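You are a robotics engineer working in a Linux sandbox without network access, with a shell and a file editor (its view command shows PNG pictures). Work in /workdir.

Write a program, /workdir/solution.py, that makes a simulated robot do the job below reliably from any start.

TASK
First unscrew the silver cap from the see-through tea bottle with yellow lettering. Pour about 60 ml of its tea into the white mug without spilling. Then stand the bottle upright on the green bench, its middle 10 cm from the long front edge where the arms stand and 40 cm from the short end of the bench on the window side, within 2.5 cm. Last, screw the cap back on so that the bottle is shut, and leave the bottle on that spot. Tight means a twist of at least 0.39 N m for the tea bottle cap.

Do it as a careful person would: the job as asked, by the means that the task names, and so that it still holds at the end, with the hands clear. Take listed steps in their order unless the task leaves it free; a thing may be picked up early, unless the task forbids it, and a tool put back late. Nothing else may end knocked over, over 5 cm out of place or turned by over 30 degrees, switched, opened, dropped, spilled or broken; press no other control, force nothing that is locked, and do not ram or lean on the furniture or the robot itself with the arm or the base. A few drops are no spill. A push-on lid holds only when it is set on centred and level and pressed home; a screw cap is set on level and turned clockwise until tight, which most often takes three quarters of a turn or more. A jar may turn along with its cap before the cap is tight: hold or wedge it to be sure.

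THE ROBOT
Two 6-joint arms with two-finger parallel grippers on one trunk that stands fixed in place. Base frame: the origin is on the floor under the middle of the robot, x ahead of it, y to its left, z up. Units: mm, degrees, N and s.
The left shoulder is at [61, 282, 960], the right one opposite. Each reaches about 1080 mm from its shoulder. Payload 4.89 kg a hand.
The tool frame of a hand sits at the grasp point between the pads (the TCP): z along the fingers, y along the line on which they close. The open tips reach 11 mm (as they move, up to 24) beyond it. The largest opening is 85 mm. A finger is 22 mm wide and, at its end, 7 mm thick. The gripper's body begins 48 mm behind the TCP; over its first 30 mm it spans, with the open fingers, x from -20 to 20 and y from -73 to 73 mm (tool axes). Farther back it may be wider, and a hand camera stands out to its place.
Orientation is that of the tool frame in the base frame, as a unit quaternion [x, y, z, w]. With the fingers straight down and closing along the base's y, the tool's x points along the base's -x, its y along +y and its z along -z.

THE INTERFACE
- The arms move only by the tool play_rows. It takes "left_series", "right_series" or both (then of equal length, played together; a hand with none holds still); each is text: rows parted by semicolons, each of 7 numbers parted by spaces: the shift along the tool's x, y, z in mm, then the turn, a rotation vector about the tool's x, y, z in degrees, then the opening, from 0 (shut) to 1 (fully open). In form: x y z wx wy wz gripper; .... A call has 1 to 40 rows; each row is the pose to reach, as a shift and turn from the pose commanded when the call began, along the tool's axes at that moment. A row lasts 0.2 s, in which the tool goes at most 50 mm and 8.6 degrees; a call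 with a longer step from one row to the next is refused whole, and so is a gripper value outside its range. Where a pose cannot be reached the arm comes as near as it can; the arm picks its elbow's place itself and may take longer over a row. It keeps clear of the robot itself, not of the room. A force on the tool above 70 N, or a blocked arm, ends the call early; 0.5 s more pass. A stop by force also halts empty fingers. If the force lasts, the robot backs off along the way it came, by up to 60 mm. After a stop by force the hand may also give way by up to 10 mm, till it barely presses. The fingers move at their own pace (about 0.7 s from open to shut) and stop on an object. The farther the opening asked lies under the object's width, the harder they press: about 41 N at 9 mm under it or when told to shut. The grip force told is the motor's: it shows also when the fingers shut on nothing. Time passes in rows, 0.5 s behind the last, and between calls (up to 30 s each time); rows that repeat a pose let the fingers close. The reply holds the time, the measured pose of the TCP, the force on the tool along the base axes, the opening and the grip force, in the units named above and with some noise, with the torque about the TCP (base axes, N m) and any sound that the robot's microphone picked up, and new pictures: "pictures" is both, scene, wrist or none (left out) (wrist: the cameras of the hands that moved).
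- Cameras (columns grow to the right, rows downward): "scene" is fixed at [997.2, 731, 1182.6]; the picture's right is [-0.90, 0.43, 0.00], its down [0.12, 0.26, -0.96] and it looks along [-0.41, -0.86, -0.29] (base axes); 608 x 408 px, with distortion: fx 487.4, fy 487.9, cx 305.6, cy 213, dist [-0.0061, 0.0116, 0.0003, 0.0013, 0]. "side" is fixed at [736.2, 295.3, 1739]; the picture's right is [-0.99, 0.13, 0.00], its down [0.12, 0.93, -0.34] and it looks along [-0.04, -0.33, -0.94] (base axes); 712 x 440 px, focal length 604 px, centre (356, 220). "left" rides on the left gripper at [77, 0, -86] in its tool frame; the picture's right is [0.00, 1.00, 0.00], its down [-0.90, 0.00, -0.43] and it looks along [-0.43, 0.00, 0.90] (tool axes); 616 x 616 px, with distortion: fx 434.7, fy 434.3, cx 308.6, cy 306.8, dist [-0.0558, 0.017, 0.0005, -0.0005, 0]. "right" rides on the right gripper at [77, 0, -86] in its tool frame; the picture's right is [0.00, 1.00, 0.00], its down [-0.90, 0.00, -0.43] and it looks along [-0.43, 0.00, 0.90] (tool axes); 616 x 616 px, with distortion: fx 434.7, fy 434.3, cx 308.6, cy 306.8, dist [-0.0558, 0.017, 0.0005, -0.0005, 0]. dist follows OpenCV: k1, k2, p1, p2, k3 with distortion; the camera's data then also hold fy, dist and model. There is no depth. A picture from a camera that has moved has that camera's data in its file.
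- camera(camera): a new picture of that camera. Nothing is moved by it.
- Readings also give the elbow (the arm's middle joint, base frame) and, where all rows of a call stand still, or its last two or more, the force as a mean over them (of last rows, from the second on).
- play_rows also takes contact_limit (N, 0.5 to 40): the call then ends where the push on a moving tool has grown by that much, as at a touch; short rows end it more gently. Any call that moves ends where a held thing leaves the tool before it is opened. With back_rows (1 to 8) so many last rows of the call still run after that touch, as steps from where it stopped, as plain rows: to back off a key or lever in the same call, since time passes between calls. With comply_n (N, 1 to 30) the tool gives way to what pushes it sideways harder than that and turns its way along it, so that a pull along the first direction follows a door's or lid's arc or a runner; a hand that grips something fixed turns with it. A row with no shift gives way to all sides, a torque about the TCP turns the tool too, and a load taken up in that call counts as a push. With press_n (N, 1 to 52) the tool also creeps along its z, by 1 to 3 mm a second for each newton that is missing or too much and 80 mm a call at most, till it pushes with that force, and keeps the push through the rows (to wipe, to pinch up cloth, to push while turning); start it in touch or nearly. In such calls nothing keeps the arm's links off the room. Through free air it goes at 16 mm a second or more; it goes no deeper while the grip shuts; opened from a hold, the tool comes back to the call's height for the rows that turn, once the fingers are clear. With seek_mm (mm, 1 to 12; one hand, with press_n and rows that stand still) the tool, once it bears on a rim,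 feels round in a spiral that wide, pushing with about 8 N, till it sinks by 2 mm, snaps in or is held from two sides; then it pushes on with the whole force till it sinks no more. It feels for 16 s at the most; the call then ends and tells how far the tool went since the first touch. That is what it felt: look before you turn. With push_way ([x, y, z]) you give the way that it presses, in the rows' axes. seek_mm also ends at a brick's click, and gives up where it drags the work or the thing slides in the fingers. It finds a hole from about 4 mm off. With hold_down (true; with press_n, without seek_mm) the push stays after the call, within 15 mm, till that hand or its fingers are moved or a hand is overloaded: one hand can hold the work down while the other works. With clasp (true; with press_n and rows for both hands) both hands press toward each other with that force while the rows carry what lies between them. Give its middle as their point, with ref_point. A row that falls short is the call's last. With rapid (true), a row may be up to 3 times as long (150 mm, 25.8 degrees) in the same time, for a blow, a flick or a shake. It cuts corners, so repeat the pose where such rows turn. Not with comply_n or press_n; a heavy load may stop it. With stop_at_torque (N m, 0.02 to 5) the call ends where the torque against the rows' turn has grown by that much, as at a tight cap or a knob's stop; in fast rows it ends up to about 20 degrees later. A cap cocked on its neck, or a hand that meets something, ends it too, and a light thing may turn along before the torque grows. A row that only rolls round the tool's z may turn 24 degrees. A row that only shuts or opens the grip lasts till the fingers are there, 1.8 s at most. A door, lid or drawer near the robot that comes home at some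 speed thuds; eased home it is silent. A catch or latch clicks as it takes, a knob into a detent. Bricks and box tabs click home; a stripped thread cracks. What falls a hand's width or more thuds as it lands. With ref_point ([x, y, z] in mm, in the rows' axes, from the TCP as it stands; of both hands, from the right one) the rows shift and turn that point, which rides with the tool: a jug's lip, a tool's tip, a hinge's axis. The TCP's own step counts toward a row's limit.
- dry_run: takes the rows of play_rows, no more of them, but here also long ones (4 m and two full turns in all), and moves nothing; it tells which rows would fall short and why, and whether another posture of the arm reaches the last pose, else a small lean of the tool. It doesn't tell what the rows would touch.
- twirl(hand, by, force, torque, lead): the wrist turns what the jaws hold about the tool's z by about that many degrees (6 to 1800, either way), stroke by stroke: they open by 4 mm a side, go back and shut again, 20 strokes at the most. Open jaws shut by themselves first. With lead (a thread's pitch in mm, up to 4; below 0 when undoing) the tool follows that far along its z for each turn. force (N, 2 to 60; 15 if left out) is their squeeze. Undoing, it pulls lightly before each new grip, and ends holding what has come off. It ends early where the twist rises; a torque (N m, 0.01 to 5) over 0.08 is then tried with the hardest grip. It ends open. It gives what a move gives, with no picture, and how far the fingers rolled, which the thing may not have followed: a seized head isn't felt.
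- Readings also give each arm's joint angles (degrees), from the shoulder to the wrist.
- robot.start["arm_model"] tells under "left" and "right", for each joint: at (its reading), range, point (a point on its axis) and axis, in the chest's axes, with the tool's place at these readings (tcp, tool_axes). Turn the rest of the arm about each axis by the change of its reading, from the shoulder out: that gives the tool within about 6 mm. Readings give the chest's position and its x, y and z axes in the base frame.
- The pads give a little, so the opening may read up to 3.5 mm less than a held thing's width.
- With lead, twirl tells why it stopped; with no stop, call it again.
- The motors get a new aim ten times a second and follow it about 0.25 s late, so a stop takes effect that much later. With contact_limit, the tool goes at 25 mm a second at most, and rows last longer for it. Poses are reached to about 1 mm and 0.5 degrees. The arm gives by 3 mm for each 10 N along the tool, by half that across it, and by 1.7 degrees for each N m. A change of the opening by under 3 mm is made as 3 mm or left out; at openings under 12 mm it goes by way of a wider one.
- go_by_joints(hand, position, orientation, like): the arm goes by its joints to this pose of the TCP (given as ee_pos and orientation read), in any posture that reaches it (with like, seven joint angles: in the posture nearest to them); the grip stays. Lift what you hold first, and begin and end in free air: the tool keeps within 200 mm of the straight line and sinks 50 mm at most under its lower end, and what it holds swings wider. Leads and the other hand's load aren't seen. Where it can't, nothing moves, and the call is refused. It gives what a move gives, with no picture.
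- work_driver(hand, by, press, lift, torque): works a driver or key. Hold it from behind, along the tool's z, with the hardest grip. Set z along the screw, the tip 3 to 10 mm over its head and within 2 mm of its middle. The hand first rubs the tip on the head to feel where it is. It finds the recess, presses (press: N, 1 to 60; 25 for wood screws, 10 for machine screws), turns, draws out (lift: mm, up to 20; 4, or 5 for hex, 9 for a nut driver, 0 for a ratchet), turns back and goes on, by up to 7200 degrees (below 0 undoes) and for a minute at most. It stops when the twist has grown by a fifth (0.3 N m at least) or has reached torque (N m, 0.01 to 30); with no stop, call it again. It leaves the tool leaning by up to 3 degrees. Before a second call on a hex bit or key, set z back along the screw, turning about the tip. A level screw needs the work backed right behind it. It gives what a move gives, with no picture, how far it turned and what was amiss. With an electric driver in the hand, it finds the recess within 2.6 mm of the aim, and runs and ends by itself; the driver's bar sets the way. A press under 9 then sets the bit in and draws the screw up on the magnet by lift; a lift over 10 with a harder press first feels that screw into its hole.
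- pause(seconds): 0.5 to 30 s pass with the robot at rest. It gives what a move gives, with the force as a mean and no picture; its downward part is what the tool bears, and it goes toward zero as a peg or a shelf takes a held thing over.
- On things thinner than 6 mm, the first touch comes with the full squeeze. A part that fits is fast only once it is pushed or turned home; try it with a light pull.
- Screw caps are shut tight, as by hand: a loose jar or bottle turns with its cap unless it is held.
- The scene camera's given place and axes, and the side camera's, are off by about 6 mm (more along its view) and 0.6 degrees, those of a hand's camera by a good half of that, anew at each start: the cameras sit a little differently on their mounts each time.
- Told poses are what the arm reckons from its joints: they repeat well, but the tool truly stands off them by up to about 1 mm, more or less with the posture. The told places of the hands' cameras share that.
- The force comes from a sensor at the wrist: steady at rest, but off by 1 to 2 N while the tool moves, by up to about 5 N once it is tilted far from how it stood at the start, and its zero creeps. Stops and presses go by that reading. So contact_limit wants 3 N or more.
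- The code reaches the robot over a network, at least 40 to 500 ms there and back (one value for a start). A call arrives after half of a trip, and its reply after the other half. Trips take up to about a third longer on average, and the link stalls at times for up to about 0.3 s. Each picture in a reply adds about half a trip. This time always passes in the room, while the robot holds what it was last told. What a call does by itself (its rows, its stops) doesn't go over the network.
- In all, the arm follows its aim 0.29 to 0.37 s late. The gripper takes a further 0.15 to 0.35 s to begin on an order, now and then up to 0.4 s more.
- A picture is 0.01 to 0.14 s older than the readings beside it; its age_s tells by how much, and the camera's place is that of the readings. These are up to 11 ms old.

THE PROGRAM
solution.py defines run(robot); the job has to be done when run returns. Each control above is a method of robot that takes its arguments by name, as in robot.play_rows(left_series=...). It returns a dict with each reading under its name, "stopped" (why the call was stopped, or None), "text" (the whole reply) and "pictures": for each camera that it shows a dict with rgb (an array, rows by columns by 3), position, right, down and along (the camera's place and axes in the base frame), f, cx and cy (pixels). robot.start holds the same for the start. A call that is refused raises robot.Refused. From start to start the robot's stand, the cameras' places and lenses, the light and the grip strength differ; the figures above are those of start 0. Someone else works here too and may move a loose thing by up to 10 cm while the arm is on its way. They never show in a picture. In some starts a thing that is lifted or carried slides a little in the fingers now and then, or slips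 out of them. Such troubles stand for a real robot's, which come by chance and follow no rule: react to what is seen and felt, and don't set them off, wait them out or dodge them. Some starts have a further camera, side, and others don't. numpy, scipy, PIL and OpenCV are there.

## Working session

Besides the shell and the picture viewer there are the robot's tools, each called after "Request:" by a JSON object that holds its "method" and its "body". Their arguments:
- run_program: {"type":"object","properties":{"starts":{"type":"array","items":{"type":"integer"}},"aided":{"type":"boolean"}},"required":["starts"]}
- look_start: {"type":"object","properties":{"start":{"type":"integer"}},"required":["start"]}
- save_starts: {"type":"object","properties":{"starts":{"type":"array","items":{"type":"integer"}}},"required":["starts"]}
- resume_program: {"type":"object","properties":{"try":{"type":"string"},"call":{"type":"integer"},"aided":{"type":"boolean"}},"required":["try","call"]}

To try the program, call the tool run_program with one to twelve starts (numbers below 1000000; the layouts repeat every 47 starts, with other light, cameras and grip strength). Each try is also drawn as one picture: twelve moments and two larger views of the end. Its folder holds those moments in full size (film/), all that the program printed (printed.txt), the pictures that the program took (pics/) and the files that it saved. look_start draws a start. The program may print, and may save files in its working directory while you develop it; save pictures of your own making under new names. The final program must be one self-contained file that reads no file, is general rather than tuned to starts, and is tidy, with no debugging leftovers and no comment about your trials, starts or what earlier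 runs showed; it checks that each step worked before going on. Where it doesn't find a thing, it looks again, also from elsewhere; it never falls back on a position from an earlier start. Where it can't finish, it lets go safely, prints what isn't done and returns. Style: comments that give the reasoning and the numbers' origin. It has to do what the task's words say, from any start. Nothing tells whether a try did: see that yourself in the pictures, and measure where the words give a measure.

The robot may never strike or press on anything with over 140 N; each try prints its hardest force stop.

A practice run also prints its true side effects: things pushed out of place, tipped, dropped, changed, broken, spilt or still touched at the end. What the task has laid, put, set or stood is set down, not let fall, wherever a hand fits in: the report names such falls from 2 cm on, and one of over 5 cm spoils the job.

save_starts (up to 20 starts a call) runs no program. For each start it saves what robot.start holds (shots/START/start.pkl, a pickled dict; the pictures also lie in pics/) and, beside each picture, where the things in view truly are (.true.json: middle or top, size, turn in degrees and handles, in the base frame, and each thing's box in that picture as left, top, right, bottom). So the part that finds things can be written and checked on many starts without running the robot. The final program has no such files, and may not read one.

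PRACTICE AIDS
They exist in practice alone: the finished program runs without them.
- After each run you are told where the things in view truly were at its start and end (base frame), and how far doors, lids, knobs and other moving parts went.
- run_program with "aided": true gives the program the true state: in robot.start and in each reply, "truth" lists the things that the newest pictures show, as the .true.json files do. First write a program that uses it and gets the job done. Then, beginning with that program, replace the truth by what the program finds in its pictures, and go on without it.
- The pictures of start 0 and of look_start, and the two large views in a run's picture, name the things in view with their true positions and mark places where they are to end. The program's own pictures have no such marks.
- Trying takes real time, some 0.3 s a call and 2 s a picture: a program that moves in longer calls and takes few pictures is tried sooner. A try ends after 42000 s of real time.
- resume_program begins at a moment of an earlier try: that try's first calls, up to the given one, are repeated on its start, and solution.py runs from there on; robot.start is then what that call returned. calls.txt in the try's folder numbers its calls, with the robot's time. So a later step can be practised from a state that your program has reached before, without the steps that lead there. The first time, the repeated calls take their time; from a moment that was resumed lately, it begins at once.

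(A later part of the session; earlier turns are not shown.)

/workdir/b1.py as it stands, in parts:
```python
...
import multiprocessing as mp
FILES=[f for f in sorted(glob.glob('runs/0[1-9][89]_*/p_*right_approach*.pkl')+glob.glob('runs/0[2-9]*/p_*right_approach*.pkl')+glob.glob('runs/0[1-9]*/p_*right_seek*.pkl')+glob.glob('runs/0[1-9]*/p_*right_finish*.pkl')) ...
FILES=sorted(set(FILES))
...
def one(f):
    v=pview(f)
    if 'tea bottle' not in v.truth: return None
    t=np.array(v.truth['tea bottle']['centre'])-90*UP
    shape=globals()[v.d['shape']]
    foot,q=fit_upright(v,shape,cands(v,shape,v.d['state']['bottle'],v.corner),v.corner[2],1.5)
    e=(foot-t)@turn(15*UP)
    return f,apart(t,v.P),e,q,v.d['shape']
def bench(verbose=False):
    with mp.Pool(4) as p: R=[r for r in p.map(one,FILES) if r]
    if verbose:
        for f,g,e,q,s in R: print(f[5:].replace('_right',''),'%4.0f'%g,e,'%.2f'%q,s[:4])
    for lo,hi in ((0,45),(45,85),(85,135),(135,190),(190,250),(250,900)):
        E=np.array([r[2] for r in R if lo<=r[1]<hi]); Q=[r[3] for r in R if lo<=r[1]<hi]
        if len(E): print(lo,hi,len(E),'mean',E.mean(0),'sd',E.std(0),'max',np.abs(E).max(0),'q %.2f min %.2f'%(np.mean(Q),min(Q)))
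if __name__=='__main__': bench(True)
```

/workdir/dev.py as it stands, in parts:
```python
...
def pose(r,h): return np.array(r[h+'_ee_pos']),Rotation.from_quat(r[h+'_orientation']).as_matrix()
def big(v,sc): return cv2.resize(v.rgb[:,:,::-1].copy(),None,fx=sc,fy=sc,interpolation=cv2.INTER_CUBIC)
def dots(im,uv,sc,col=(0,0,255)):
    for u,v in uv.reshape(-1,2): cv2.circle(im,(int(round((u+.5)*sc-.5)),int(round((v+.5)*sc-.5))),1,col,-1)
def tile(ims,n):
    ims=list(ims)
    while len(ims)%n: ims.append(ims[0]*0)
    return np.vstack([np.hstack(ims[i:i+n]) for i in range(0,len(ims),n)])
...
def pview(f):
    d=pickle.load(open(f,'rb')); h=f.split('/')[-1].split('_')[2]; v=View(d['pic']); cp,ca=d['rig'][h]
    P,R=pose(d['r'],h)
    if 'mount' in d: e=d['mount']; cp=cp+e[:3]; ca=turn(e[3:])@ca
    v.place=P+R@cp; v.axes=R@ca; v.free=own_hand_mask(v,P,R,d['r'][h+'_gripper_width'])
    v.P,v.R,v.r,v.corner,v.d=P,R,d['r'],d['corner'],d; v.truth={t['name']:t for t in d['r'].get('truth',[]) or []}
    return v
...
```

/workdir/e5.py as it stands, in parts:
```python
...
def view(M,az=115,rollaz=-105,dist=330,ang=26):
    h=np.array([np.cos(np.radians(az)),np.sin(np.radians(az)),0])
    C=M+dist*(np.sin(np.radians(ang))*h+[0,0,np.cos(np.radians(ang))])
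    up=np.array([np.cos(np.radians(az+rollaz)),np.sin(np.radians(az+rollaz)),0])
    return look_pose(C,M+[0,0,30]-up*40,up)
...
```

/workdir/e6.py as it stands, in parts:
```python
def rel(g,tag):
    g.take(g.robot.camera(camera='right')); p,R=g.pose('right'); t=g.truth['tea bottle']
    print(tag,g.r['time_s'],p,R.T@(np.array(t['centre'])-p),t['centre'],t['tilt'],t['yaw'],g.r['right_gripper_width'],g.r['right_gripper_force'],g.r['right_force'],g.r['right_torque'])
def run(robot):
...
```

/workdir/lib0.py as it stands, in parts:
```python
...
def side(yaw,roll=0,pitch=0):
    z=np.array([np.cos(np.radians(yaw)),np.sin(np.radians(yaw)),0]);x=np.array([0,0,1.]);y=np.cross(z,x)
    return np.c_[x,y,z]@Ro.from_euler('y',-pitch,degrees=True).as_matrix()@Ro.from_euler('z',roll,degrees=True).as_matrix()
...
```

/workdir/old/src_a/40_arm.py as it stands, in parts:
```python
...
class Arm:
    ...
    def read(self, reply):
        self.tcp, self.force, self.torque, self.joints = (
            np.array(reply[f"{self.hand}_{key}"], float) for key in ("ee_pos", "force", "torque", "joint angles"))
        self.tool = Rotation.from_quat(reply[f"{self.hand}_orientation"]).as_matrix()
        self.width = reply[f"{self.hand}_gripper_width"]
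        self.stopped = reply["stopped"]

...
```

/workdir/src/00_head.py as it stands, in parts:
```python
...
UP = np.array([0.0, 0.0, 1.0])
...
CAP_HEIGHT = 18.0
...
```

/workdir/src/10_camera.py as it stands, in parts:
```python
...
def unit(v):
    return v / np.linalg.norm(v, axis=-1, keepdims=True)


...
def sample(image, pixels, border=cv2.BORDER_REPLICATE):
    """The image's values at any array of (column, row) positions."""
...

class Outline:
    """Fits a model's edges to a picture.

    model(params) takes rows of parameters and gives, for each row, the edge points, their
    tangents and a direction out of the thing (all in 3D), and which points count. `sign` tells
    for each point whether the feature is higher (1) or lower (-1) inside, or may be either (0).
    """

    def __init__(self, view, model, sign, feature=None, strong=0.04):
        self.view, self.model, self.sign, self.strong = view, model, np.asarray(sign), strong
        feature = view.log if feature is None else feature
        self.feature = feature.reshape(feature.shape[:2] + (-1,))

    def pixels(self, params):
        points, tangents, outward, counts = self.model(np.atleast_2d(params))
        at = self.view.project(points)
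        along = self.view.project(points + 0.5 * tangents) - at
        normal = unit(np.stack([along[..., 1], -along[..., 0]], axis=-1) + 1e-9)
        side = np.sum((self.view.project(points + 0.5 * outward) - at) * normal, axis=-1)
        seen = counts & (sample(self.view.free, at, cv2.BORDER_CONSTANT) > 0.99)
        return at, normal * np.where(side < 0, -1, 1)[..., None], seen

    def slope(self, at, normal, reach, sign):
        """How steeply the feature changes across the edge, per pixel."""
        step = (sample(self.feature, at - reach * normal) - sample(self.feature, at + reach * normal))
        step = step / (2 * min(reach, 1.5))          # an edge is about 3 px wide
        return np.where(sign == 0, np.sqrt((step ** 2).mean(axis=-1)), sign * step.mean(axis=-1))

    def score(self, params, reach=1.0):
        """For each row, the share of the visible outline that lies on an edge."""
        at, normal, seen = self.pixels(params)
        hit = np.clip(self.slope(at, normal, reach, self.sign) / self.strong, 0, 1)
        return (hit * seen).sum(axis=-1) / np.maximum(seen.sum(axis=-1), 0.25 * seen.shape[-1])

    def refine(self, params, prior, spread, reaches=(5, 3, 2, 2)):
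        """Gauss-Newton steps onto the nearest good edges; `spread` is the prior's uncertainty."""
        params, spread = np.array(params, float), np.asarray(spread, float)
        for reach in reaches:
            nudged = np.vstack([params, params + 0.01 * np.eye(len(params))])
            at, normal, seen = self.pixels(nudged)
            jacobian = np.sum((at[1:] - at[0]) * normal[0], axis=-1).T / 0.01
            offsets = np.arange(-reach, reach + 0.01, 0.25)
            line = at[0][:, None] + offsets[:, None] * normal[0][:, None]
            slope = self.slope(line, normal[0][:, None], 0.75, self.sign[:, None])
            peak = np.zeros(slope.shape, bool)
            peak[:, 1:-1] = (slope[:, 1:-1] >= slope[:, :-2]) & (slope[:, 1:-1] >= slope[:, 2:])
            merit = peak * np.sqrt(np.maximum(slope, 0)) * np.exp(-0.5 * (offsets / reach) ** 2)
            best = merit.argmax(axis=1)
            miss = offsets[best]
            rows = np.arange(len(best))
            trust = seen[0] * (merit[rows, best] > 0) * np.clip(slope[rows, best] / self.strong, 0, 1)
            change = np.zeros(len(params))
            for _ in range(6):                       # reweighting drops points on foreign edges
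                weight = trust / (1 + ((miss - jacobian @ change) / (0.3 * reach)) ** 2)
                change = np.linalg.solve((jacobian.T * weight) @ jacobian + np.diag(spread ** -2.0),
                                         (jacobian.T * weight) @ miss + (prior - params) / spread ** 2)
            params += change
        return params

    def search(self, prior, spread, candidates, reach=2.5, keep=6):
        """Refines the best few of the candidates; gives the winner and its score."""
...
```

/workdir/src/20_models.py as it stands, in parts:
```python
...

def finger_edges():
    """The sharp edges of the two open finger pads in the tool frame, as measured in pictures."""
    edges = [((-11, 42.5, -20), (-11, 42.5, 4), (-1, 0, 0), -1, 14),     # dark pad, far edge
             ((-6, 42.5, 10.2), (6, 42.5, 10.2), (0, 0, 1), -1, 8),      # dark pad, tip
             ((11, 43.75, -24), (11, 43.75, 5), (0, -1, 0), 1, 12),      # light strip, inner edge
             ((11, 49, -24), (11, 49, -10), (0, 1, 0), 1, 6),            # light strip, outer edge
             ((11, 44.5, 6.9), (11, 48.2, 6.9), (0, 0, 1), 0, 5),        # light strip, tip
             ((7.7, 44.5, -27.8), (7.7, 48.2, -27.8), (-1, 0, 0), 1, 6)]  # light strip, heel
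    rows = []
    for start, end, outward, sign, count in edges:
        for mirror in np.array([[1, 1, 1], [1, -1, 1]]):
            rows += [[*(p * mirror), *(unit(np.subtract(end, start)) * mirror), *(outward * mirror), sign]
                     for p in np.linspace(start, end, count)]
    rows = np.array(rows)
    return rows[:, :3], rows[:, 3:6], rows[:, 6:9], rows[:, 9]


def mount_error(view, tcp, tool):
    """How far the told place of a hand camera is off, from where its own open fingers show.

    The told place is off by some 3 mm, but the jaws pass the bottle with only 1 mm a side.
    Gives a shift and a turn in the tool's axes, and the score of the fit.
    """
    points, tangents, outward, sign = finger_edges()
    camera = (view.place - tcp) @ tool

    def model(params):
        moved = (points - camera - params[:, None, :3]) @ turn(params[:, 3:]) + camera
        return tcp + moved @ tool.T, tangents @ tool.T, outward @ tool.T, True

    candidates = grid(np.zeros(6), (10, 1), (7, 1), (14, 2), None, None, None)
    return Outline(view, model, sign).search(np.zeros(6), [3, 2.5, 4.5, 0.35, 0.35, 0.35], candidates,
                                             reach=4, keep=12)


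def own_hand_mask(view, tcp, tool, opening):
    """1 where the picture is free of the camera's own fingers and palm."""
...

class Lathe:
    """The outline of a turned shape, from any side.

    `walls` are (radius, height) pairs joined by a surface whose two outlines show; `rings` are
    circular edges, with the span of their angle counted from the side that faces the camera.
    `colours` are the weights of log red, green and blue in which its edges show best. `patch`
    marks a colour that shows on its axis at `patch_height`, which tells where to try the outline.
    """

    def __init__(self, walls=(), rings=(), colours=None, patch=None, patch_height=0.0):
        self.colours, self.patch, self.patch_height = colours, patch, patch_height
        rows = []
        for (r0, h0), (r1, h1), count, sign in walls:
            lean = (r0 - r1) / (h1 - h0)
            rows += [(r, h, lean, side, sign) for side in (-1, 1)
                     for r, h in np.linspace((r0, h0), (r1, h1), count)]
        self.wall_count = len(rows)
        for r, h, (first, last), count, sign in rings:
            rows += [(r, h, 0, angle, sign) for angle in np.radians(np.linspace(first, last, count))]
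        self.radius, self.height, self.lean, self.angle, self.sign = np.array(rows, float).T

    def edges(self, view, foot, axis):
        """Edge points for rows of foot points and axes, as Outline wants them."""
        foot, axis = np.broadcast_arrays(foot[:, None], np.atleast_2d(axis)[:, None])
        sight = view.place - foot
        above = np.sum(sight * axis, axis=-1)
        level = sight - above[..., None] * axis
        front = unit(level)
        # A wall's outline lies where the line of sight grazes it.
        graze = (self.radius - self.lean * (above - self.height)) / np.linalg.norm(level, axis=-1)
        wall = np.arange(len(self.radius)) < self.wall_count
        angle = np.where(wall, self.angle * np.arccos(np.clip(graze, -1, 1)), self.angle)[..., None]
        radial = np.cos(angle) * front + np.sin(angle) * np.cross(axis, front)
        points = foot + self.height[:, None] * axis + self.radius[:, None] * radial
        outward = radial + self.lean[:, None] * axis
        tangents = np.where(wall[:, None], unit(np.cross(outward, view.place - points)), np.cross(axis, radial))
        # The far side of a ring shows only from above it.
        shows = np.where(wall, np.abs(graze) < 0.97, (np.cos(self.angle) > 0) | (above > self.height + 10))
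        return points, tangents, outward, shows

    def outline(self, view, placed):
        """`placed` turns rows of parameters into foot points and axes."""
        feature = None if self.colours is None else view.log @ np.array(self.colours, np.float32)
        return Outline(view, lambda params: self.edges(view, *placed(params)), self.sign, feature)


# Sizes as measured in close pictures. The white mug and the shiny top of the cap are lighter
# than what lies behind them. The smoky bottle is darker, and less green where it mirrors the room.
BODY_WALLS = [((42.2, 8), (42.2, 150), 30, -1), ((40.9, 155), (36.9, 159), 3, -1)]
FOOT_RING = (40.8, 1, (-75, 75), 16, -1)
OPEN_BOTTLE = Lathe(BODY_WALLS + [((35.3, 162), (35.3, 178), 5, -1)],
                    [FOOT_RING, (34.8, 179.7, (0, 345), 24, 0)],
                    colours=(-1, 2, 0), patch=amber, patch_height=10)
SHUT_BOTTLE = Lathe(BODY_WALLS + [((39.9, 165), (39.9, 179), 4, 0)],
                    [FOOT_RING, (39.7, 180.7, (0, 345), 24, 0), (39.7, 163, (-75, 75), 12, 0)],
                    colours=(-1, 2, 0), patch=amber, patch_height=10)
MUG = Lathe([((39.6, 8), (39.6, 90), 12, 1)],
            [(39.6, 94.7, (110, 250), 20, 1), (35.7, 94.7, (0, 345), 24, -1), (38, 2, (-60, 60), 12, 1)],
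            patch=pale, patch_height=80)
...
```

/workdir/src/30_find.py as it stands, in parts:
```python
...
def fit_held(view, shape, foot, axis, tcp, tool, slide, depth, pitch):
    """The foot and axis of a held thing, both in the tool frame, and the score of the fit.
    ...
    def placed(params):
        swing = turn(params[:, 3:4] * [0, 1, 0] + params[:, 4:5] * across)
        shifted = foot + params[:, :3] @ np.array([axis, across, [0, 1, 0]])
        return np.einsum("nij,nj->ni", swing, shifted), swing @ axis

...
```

View /workdir/v/a.png

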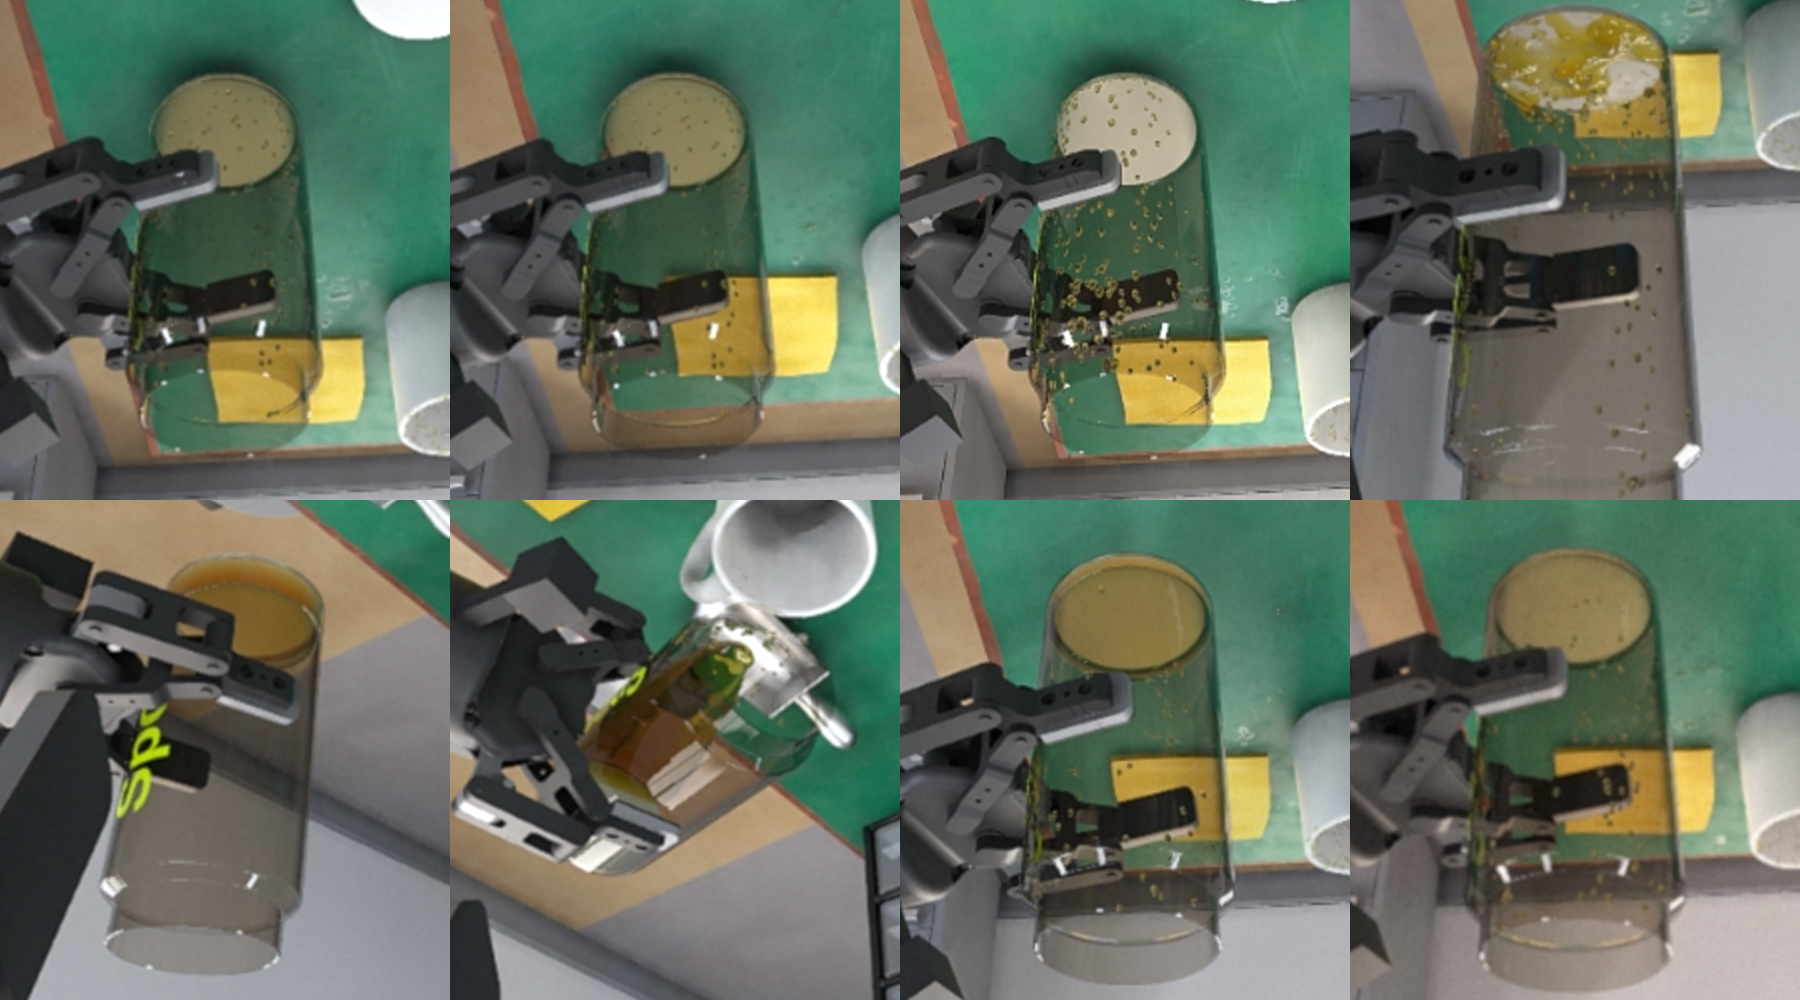

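```bash
cd /workdir && rm -rf old/src_b && cp -r src old/src_b && python3 - <<'EOF'
import re
p='src/10_camera.py'; s=open(p).read()
a=s.index('class Outline:'); b=s.index('    def pixels(self, params):')
s=s[:a]+'''class Outline:
    """Fits a model's edges to a picture.

    model(params) takes rows of parameters and gives, for each row, the edge points, their
    tangents and a direction out of the thing (all in 3D), and which points count. `looks` gives
    for each point the mix of log red, green and blue that is higher inside (zeros: any change).
    """
    STRONG = 0.04       # a slope per pixel that is surely an edge: four times the grain's

    def __init__(self, view, model, looks):
        self.view, self.model, self.looks = view, model, looks

'''+s[b:]
a=s.index('    def slope('); b=s.index('    def score(')
s=s[:a]+'''    def slope(self, at, normal, reach, looks):
        """How steeply the colour changes across the edge, per pixel."""
        step = sample(self.view.log, at - reach * normal) - sample(self.view.log, at + reach * normal)
        step = step / (2 * min(reach, 1.5))          # an edge is about 3 px wide
        return np.where(looks.any(axis=-1), (looks * step).sum(axis=-1), np.sqrt((step ** 2).mean(axis=-1)))

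'''+s[b:]
s=s.replace('self.sign[:, None]','self.looks[:, None]').replace('self.sign)','self.looks)').replace('self.strong','self.STRONG')
open(p,'w').write(s)

p='src/20_models.py'; s=open(p).read()
s=s.replace('''def finger_edges():''','''ANY, LIGHTER, DARKER = np.zeros(3), np.full(3, 1 / 3), np.full(3, -1 / 3)
SMOKY = np.array([1.0, -2.0, 0.0])      # darker, and less green where the bottle mirrors the room
REDDER = np.array([0.4, 0.0, 0.0])      # the bottle's floor against the mat, too strong to count in full


def finger_edges():''')
a=s.index('    edges = [(('); b=s.index('def mount_error')
s=s[:a]+'''    edges = [((-11, 42.5, -20), (-11, 42.5, 4), (-1, 0, 0), DARKER, 14),        # pad, far edge
             ((-6, 42.5, 10.2), (6, 42.5, 10.2), (0, 0, 1), DARKER, 8),         # pad, tip
             ((11, 43.75, -24), (11, 43.75, 5), (0, -1, 0), LIGHTER, 12),       # strip, inner edge
             ((11, 49, -24), (11, 49, -10), (0, 1, 0), LIGHTER, 6),             # strip, outer edge
             ((11, 44.5, 6.9), (11, 48.2, 6.9), (0, 0, 1), ANY, 5),             # strip, tip
             ((7.7, 44.5, -27.8), (7.7, 48.2, -27.8), (-1, 0, 0), LIGHTER, 6)]  # strip, heel
    rows = []
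    for start, end, outward, look, count in edges:
        for mirror in np.array([[1, 1, 1], [1, -1, 1]]):
            rows += [[p * mirror, unit(np.subtract(end, start)) * mirror, outward * mirror, look]
                     for p in np.linspace(start, end, count)]
    return np.array(rows).swapaxes(0, 1)


'''+s[b:]
s=s.replace('outward, sign = finger_edges()','outward, looks = finger_edges()').replace('Outline(view, model, sign)','Outline(view, model, looks)')
s=s.replace('''Outline(view, model, looks).search(np.zeros(6), [3, 2.5, 4.5, 0.35, 0.35, 0.35], candidates,
                                             reach=4, keep=12)''','''Outline(view, model, looks).search(np.zeros(6), [3, 2.5, 4.5, 0.35, 0.35, 0.35], candidates,
                                              reach=4, keep=12)''')
a=s.index('class Lathe:'); b=s.index('    def edges(self')
s=s[:a]+'''class Lathe:
    """The outline of a turned shape, from any side.

    `walls` are (radius, height) pairs joined by a surface whose two outlines show; `rings` are
    circular edges, with the span of their angle counted from the side that faces the camera.
    Both end with their number of points and how they look inside. `patch` marks a colour that
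    shows on the axis at `patch_height`, which tells where to try the outline.
    """

    def __init__(self, walls, rings, patch, patch_height):
        self.patch, self.patch_height = patch, patch_height
        rows = []
        for (r0, h0), (r1, h1), count, look in walls:
            lean = (r0 - r1) / (h1 - h0)
            rows += [(r, h, lean, side, *look) for side in (-1, 1)
                     for r, h in np.linspace((r0, h0), (r1, h1), count)]
        self.wall_count = len(rows)
        for r, h, (first, last), count, look in rings:
            rows += [(r, h, 0, angle, *look) for angle in np.radians(np.linspace(first, last, count))]
        rows = np.array(rows)
        (self.radius, self.height, self.lean, self.angle), self.looks = rows[:, :4].T, rows[:, 4:]

'''+s[b:]
a=s.index('    def outline(self')
s=s[:a]+'''    def outline(self, view, placed):
        """`placed` turns rows of parameters into foot points and axes."""
        return Outline(view, lambda params: self.edges(view, *placed(params)), self.looks)


# Sizes as measured in close pictures.
BODY_WALLS = [((42.2, 8), (42.2, 150), 30, SMOKY), ((40.9, 155), (36.9, 159), 3, SMOKY)]
BODY_RINGS = [(40.8, 1, (-75, 75), 16, SMOKY), (40, 4.7, (-70, 70), 16, REDDER)]
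OPEN_BOTTLE = Lathe(BODY_WALLS + [((35.3, 162), (35.3, 178), 5, SMOKY)],
                    BODY_RINGS + [(34.8, 179.7, (0, 345), 24, ANY)], amber, 10)
SHUT_BOTTLE = Lathe(BODY_WALLS + [((39.9, 165), (39.9, 179), 4, ANY)],
                    BODY_RINGS + [(39.7, 180.7, (0, 345), 24, ANY), (39.7, 163, (-75, 75), 12, ANY)], amber, 10)
MUG = Lathe([((39.6, 8), (39.6, 90), 12, LIGHTER)],
            [(39.6, 94.7, (110, 250), 20, LIGHTER), (35.7, 94.7, (0, 345), 24, DARKER),
             (38, 2, (-60, 60), 12, LIGHTER)], pale, 80)
CAP = Lathe([], [(39.2, 18, (90, 270), 30, LIGHTER), (39.2, 18, (-80, 80), 20, ANY),
                 (39.5, 0, (-50, 50), 12, ANY)], pale, CAP_HEIGHT)
'''
open(p,'w').write(s)
EOF
python3 -c "
import b1; b1.bench()"
cat > b2.py <<'EOF'
# benchmark of the left camera's held-bottle fit
from dev import *
import multiprocessing as mp
FILES=sorted(f for f in glob.glob('runs/0*/p_*left_stand_bottle.pkl')+glob.glob('runs/0*/p_*left_check_aim.pkl') if f>='runs/018')
MASK=[True]
def one(f):
    v=pview(f); P,R=pose(v.r,'right')
    if 'tea bottle' not in v.truth or v.r['right_gripper_width']<70: return None
    if MASK[0]: v.free=v.free*own_hand_mask(v,P,R,v.r['right_gripper_width'])
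    foot,a,q=fit_held(v,globals()[v.d['shape']],np.array([-105.,0,0]),np.array([1.,0,0]),P,R,(36,3),(9,3),(24,3))
    t=(np.array(v.truth['tea bottle']['centre'])-P)@R
    return f,foot+90*a-t,np.degrees(np.arcsin(a)),q,t,v.truth['tea bottle']['tilt'],np.degrees(np.arccos((R@a)[2])),v.truth['tea bottle']['centre'][2]
def bench(verbose=False):
    with mp.Pool(2) as p: R=[r for r in p.map(one,FILES) if r]
    for f,e,a,q,t,tl,tf,z in R:
        if verbose or np.abs(e).max()>4 or q<0.62: print(f[5:].replace('_left',''),e,a[1:],'%.2f'%q,'true',t,tl,'%.1f'%tf,z)
    for k in ('stand','aim'):
        E=np.array([r[1] for r in R if k in r[0]]); Q=[r[3] for r in R if k in r[0]]
        print(k,len(E),'mean',E.mean(0),'sd',E.std(0),'max',np.abs(E).max(0),'q %.2f min %.2f'%(np.mean(Q),min(Q)))
if __name__=='__main__': bench(True)
EOF
time python3 b2.py
```

```text
0 45 13 mean [ 0.65 -1.13  1.57] sd [1.27 0.92 0.58] max [3.36 2.55 3.23] q 0.76 min 0.65
45 85 13 mean [ 0.17 -0.92  0.98] sd [0.65 0.97 0.82] max [1.25 2.39 2.15] q 0.84 min 0.79
85 135 17 mean [ 0.38 -0.84  0.59] sd [0.59 0.88 0.54] max [1.31 2.28 1.61] q 0.87 min 0.80
135 190 17 mean [ 0.14 -0.99  0.69] sd [0.89 0.93 0.4 ] max [1.77 2.51 1.76] q 0.86 min 0.81
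190 250 25 mean [ 0.72 -1.   -0.16] sd [1.51 1.   1.52] max [3.08 2.94 4.61] q 0.89 min 0.79
018_start0/p_24_check_aim.pkl [ 2.39  0.53 -2.05] [ 0.05 -1.02] 0.64 true [ 4.6  -0.27 -1.06] 1 1.0 1010.0
018_start0/p_25_check_aim.pkl [-8.86 -0.01  0.87] [ 0.22 -0.82] 0.71 true [ 4.42 -0.12 -0.17] 79 79.1 909.0
018_start0/p_26_check_aim.pkl [-2.01  0.2   0.39] [-0.39 -1.15] 0.74 true [ 4.19 -0.19 -1.18] 83 83.9 907.0
018_start0/p_27_check_aim.pkl [-3.01  0.36  0.22] [-0.6  -0.78] 0.74 true [ 5.06 -0.28 -1.34] 88 88.6 907.0
018_start0/p_28_stand_bottle.pkl [ 2.03  0.63 -1.51] [ 0.21 -2.6 ] 0.80 true [-3.86 -0.56 -3.61] 2 1.6 1004.0
018_start0/p_29_stand_bottle.pkl [ 1.45  0.63 -0.48] [-0.06 -3.67] 0.92 true [-6.54 -0.31 -4.57] 1 0.8 916.0
018_start0/p_30_stand_bottle.pkl [-1.02  0.28 -1.31] [-0.63 -4.03] 0.90 true [-6.23  0.05 -3.69] 0 1.0 869.0
018_start0/p_31_stand_bottle.pkl [ 0.8   0.71 -1.13] [-0.05 -4.04] 0.89 true [-6.14 -0.49 -3.58] 1 1.9 851.0
018_start2/p_15_check_aim.pkl [ 0.74 -0.05 -2.82] [-0.    0.11] 0.61 true [8.8  0.18 1.06] 0 0.3 1013.0
018_start2/p_16_check_aim.pkl [ 4.61  0.02 -0.7 ] [-0.45  0.4 ] 0.72 true [ 8.45 -0.29  0.44] 81 81.0 908.0
018_start2/p_17_check_aim.pkl [-0.55 -0.02 -1.08] [-0.32  0.04] 0.74 true [ 8.8  -0.1   0.39] 85 85.1 906.0
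018_start2/p_18_check_aim.pkl [-0.05 -0.24 -1.38] [-0.49  0.19] 0.78 true [8.48 0.13 0.77] 90 90.7 909.0
018_start2/p_19_stand_bottle.pkl [ 1.74  0.44 -2.02] [-0.04  0.09] 0.83 true [8.2  0.04 1.02] 0 0.1 1011.0
018_start2/p_20_stand_bottle.pkl [ 0.75  1.01 -1.72] [-0.07 -0.25] 0.93 true [ 8.7  -0.43  0.42] 0 0.3 920.0
018_start2/p_21_stand_bottle.pkl [ 0.03  0.17 -2.09] [ 0.01 -0.56] 0.86 true [9.01 0.06 1.18] 0 0.3 870.0
018_start2/p_22_stand_bottle.pkl [ 3.45  0.04 -1.26] [-0.15 -0.66] 0.68 true [8.53 0.09 1.22] 5 4.8 1054.0
018_start2/p_23_stand_bottle.pkl [ 1.29  0.45 -1.21] [ 0.24 -0.21] 0.90 true [8.51 0.   0.92] 0 0.6 918.0
018_start2/p_24_stand_bottle.pkl [ 0.75  0.22 -0.87] [0.03 0.35] 0.91 true [ 8.7  -0.06  0.58] 0 0.7 870.0
018_start2/p_25_stand_bottle.pkl [ 1.2  -0.   -1.23] [0.06 0.08] 0.94 true [8.78 0.33 0.62] 4 3.2 852.0
018_start2/p_31_stand_bottle.pkl [ 0.51 -0.13 -1.9 ] [0.26 0.57] 0.79 true [9.6  0.33 0.04] 0 0.5 1011.0
018_start2/p_32_stand_bottle.pkl [ 0.78  0.57 -1.66] [-0.    0.38] 0.88 true [ 8.8  -0.09 -0.36] 0 0.3 920.0
018_start2/p_33_stand_bottle.pkl [-0.16 -0.05 -1.42] [-0.   -0.01] 0.86 true [9.3  0.09 0.25] 0 0.6 871.0
018_start2/p_34_stand_bottle.pkl [ 0.69 -0.07 -0.81] [-0.31  0.87] 0.89 true [9.   0.32 0.04] 0 0.8 850.0
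018_start3/p_15_check_aim.pkl [ 1.11  0.41 -2.45] [0.   0.41] 0.66 true [ 8.7  -0.21  0.87] 0 0.5 1014.0
018_start3/p_16_check_aim.pkl [-8.27  0.96  0.34] [0.28 0.45] 0.74 true [ 9.   -1.06  0.73] 81 80.4 907.0
018_start3/p_17_check_aim.pkl [-0.73  0.28 -0.29] [-0.44 -0.18] 0.72 true [ 8.29 -0.37  0.31] 85 85.1 907.0
018_start3/p_18_check_aim.pkl [-0.93  0.46 -0.56] [-0.71  0.01] 0.79 true [ 9.24 -0.47  0.32] 90 90.9 909.0
018_start3/p_19_stand_bottle.pkl [ 1.21  0.52 -2.78] [0.09 0.03] 0.79 true [ 8.51 -0.1   1.12] 0 0.4 1012.0
018_start3/p_20_stand_bottle.pkl [ 1.55  0.67 -3.22] [0.01 0.08] 0.86 true [ 7.81 -0.37  0.87] 0 0.5 919.0
018_start3/p_21_stand_bottle.pkl [ 0.34  0.26 -2.72] [ 0.57 -0.41] 0.83 true [ 7.8  -0.38  0.46] 0 0.5 870.0
018_start3/p_22_stand_bottle.pkl [ 0.61  0.94 -1.92] [ 0.02 -0.1 ] 0.90 true [ 7.9  -0.78  0.5 ] 0 0.1 850.0
018_start4/p_18_check_aim.pkl [0.85 2.22 0.88] [ 0.11 -0.03] 0.71 true [ 9.2  -1.84  0.1 ] 0 0.2 1013.0
018_start4/p_19_check_aim.pkl [-0.66  0.79  0.3 ] [-0.25 -0.22] 0.78 true [11.58 -1.    0.32] 83 82.9 907.0
018_start4/p_20_check_aim.pkl [-0.36  0.69 -0.27] [-0.58  0.09] 0.83 true [11.21 -0.87  0.85] 87 87.2 906.0
018_start4/p_21_check_aim.pkl [ 5.18  0.45 -0.56] [ 0.21 -0.69] 0.75 true [11.55 -0.65  1.17] 100 99.6 924.0
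018_start4/p_22_stand_bottle.pkl [ 1.69  2.39 -1.78] [ 0.09 -0.04] 0.89 true [ 8.6  -2.02  0.52] 1 0.8 1004.0
018_start4/p_23_stand_bottle.pkl [ 0.78  2.34 -1.45] [ 0.16 -0.32] 0.92 true [ 9.   -1.85  0.03] 0 0.2 920.0
018_start4/p_24_stand_bottle.pkl [-1.52  1.79 -2.39] [0.73 0.02] 0.83 true [ 8.6  -1.73 -0.33] 0 0.9 870.0
018_start4/p_25_stand_bottle.pkl [ 0.62  2.3  -0.52] [-0.21 -0.07] 0.89 true [ 9.33 -2.13 -0.15] 3 3.3 1058.0
018_start4/p_26_stand_bottle.pkl [ 0.32  1.78 -0.35] [ 0.13 -0.2 ] 0.88 true [ 9.09 -1.61 -0.48] 0 0.5 920.0
018_start4/p_27_stand_bottle.pkl [-3.09  2.27 -1.21] [0.4  0.84] 0.90 true [ 9.11 -2.27  0.25] 0 1.2 871.0
018_start4/p_28_stand_bottle.pkl [-0.29  2.39 -0.71] [-0.06 -0.42] 0.88 true [ 9.   -2.15 -0.31] 0 0.1 850.0
018_start4/p_34_stand_bottle.pkl [ 1.11  2.42 -1.48] [0.01 0.28] 0.86 true [ 8.8  -2.27  0.41] 0 0.3 1010.0
018_start4/p_35_stand_bottle.pkl [-0.05  2.62 -1.34] [ 0.14 -0.08] 0.94 true [ 9.3  -2.13  0.15] 0 0.2 921.0
018_start4/p_36_stand_bottle.pkl [-2.3   2.07 -2.72] [0.23 0.03] 0.85 true [ 9.3  -1.88  0.69] 0 0.3 871.0
018_start4/p_37_stand_bottle.pkl [ 1.92  2.41 -0.47] [-0.21  0.06] 0.84 true [ 8.61 -2.24 -0.16] 3 2.6 1047.0
018_start4/p_38_stand_bottle.pkl [ 1.03  1.58 -1.94] [0.08 0.16] 0.91 true [ 8.71 -1.24  0.69] 0 0.6 919.0
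018_start4/p_39_stand_bottle.pkl [-1.07  2.32 -1.34] [-0.19  0.38] 0.90 true [ 8.4  -2.23  0.58] 0 0.4 870.0
018_start4/p_40_stand_bottle.pkl [ 0.68  2.64 -0.82] [-0.26 -0.1 ] 0.89 true [ 8.7  -2.32  0.27] 0 0.3 850.0
018_start4/p_46_stand_bottle.pkl [ 1.42  2.67 -1.16] [-0.12  0.28] 0.87 true [ 7.89 -2.25  0.19] 0 0.3 1010.0
018_start4/p_47_stand_bottle.pkl [-0.14  2.22 -0.88] [ 0.07 -0.11] 0.93 true [ 8.7  -1.74 -0.21] 0 0.6 921.0
018_start4/p_48_stand_bottle.pkl [-2.34  1.97 -1.42] [0.32 0.18] 0.85 true [ 8.8  -1.92 -0.78] 1 0.5 871.0
018_start4/p_49_stand_bottle.pkl [ 1.17  1.66 -0.63] [-0.14  0.08] 0.84 true [ 8.51 -1.41  0.02] 3 3.2 1058.0
018_start4/p_50_stand_bottle.pkl [ 0.73  2.18 -0.9 ] [-0.08  0.09] 0.88 true [ 8.21 -1.97  0.26] 1 0.4 920.0
018_start4/p_51_stand_bottle.pkl [-1.29  2.17 -0.5 ] [0.07 0.15] 0.91 true [ 8.69 -2.09  0.07] 0 0.3 871.0
018_start4/p_52_stand_bottle.pkl [ 0.2   2.28 -1.12] [-0.32 -0.05] 0.88 true [ 8.01 -2.07  0.34] 1 0.9 850.0
018_start4/p_58_stand_bottle.pkl [ 0.87  2.63 -1.52] [-0.02  0.27] 0.89 true [ 8.6  -2.29 -0.41] 0 0.3 1010.0
018_start4/p_59_stand_bottle.pkl [ 0.36  2.33 -1.09] [-0.14  0.03] 0.94 true [ 8.5  -1.85 -0.76] 0 0.1 921.0
018_start4/p_60_stand_bottle.pkl [-3.26  2.12 -2.67] [0.57 0.23] 0.83 true [ 8.5  -2.06 -1.1 ] 0 0.6 871.0
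018_start4/p_61_stand_bottle.pkl [ 1.75  1.79 -0.63] [-0.15 -0.01] 0.70 true [ 8.   -1.54 -0.73] 0 0.2 1075.0
018_start4/p_62_stand_bottle.pkl [ 1.38  1.93 -0.25] [-0.16 -0.04] 0.91 true [ 7.9  -1.67 -0.79] 0 0.2 927.0
018_start4/p_63_stand_bottle.pkl [ 0.48  1.98 -0.44] [0.11 0.33] 0.91 true [ 7.9  -2.06 -1.1 ] 0 0.4 870.0
018_start4/p_64_stand_bottle.pkl [-0.17  2.1  -0.84] [-0.1   0.21] 0.87 true [ 8.51 -1.9  -0.65] 1 1.1 851.0
018_start4/p_70_stand_bottle.pkl [ 1.02  2.33 -1.92] [-0.1  0.3] 0.92 true [ 8.5  -2.08  0.35] 0 0.3 1010.0
018_start4/p_71_stand_bottle.pkl [ 0.35  2.19 -1.6 ] [-0.12 -0.14] 0.94 true [ 8.3  -1.75  0.06] 0 0.2 920.0
018_start4/p_72_stand_bottle.pkl [-2.29  2.53 -2.82] [0.47 0.2 ] 0.85 true [ 8.4  -2.5  -0.06] 0 0.5 872.0
018_start4/p_73_stand_bottle.pkl [-0.1   2.19 -1.18] [-0.31  0.25] 0.90 true [ 8.1  -1.82 -0.24] 0 0.4 850.0
stand 51 mean [ 0.35  1.53 -1.4 ] sd [1.33 0.93 0.72] max [3.45 2.67 3.22] q 0.87 min 0.68
aim 16 mean [-0.66  0.44 -0.57] sd [3.64 0.56 1.1 ] max [8.86 2.22 2.82] q 0.73 min 0.61
real	0m11.049s
user	0m17.882s
sys	0m2.051s
```

```bash
cd /workdir && python3 b1.py | grep -E "  (29|30|31) " ; cat > t29.py <<'EOF'
from dev import *
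import sys
ims=[]
for r,n in (('018_start3',27),('018_start2',39),('018_start0',19)):
    f=glob.glob(f'runs/{r}/p_{n:02d}_*')[0]
    v=pview(f); shape=globals()[v.d['shape']]
    foot=np.array(v.truth['tea bottle']['centre'])-90*UP
    im=big(v,1)
    o=shape.outline(v,lambda p:(p,UP)); at,nn,seen=o.pixels(foot); hit=o.slope(at,nn,1,o.looks)[0]>0.03
    dots(im,at[0][seen[0]&hit],1,(255,255,0));dots(im,at[0][seen[0]&~hit],1,(0,0,255))
    ims.append(im)
cv2.imwrite('v/a.png',tile(ims,3))
EOF
python3 t29.py
```

```text
018_start0/p_19_approach_bottle.pkl   30 [-0.17 -0.4   0.91] 0.78 SHUT
018_start0/p_36_approach_bottle.pkl   30 [-0.11  0.35  0.91] 0.74 OPEN
018_start2/p_10_approach_bottle.pkl   30 [-0.32  0.08  1.09] 0.81 SHUT
018_start2/p_30_approach_bottle.pkl   31 [-0.63 -0.05  1.63] 0.82 OPEN
018_start2/p_39_approach_bottle.pkl   29 [ 2.54 -1.02  3.23] 0.68 OPEN
018_start3/p_10_approach_bottle.pkl   30 [-0.19 -0.31  1.49] 0.79 SHUT
018_start3/p_27_approach_bottle.pkl   31 [ 3.36 -1.66  1.53] 0.65 OPEN
018_start4/p_13_approach_bottle.pkl   30 [ 0.08 -2.09  1.31] 0.78 SHUT
018_start4/p_33_approach_bottle.pkl   30 [ 0.42 -1.79  1.48] 0.77 OPEN
018_start4/p_45_approach_bottle.pkl   29 [ 0.54 -1.41  2.04] 0.78 OPEN
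018_start4/p_57_approach_bottle.pkl   30 [-0.11 -1.77  1.73] 0.78 OPEN
018_start4/p_69_approach_bottle.pkl   30 [ 2.77 -2.55  1.32] 0.77 OPEN
018_start4/p_78_approach_bottle.pkl   29 [ 0.26 -2.    1.8 ] 0.74 OPEN
```

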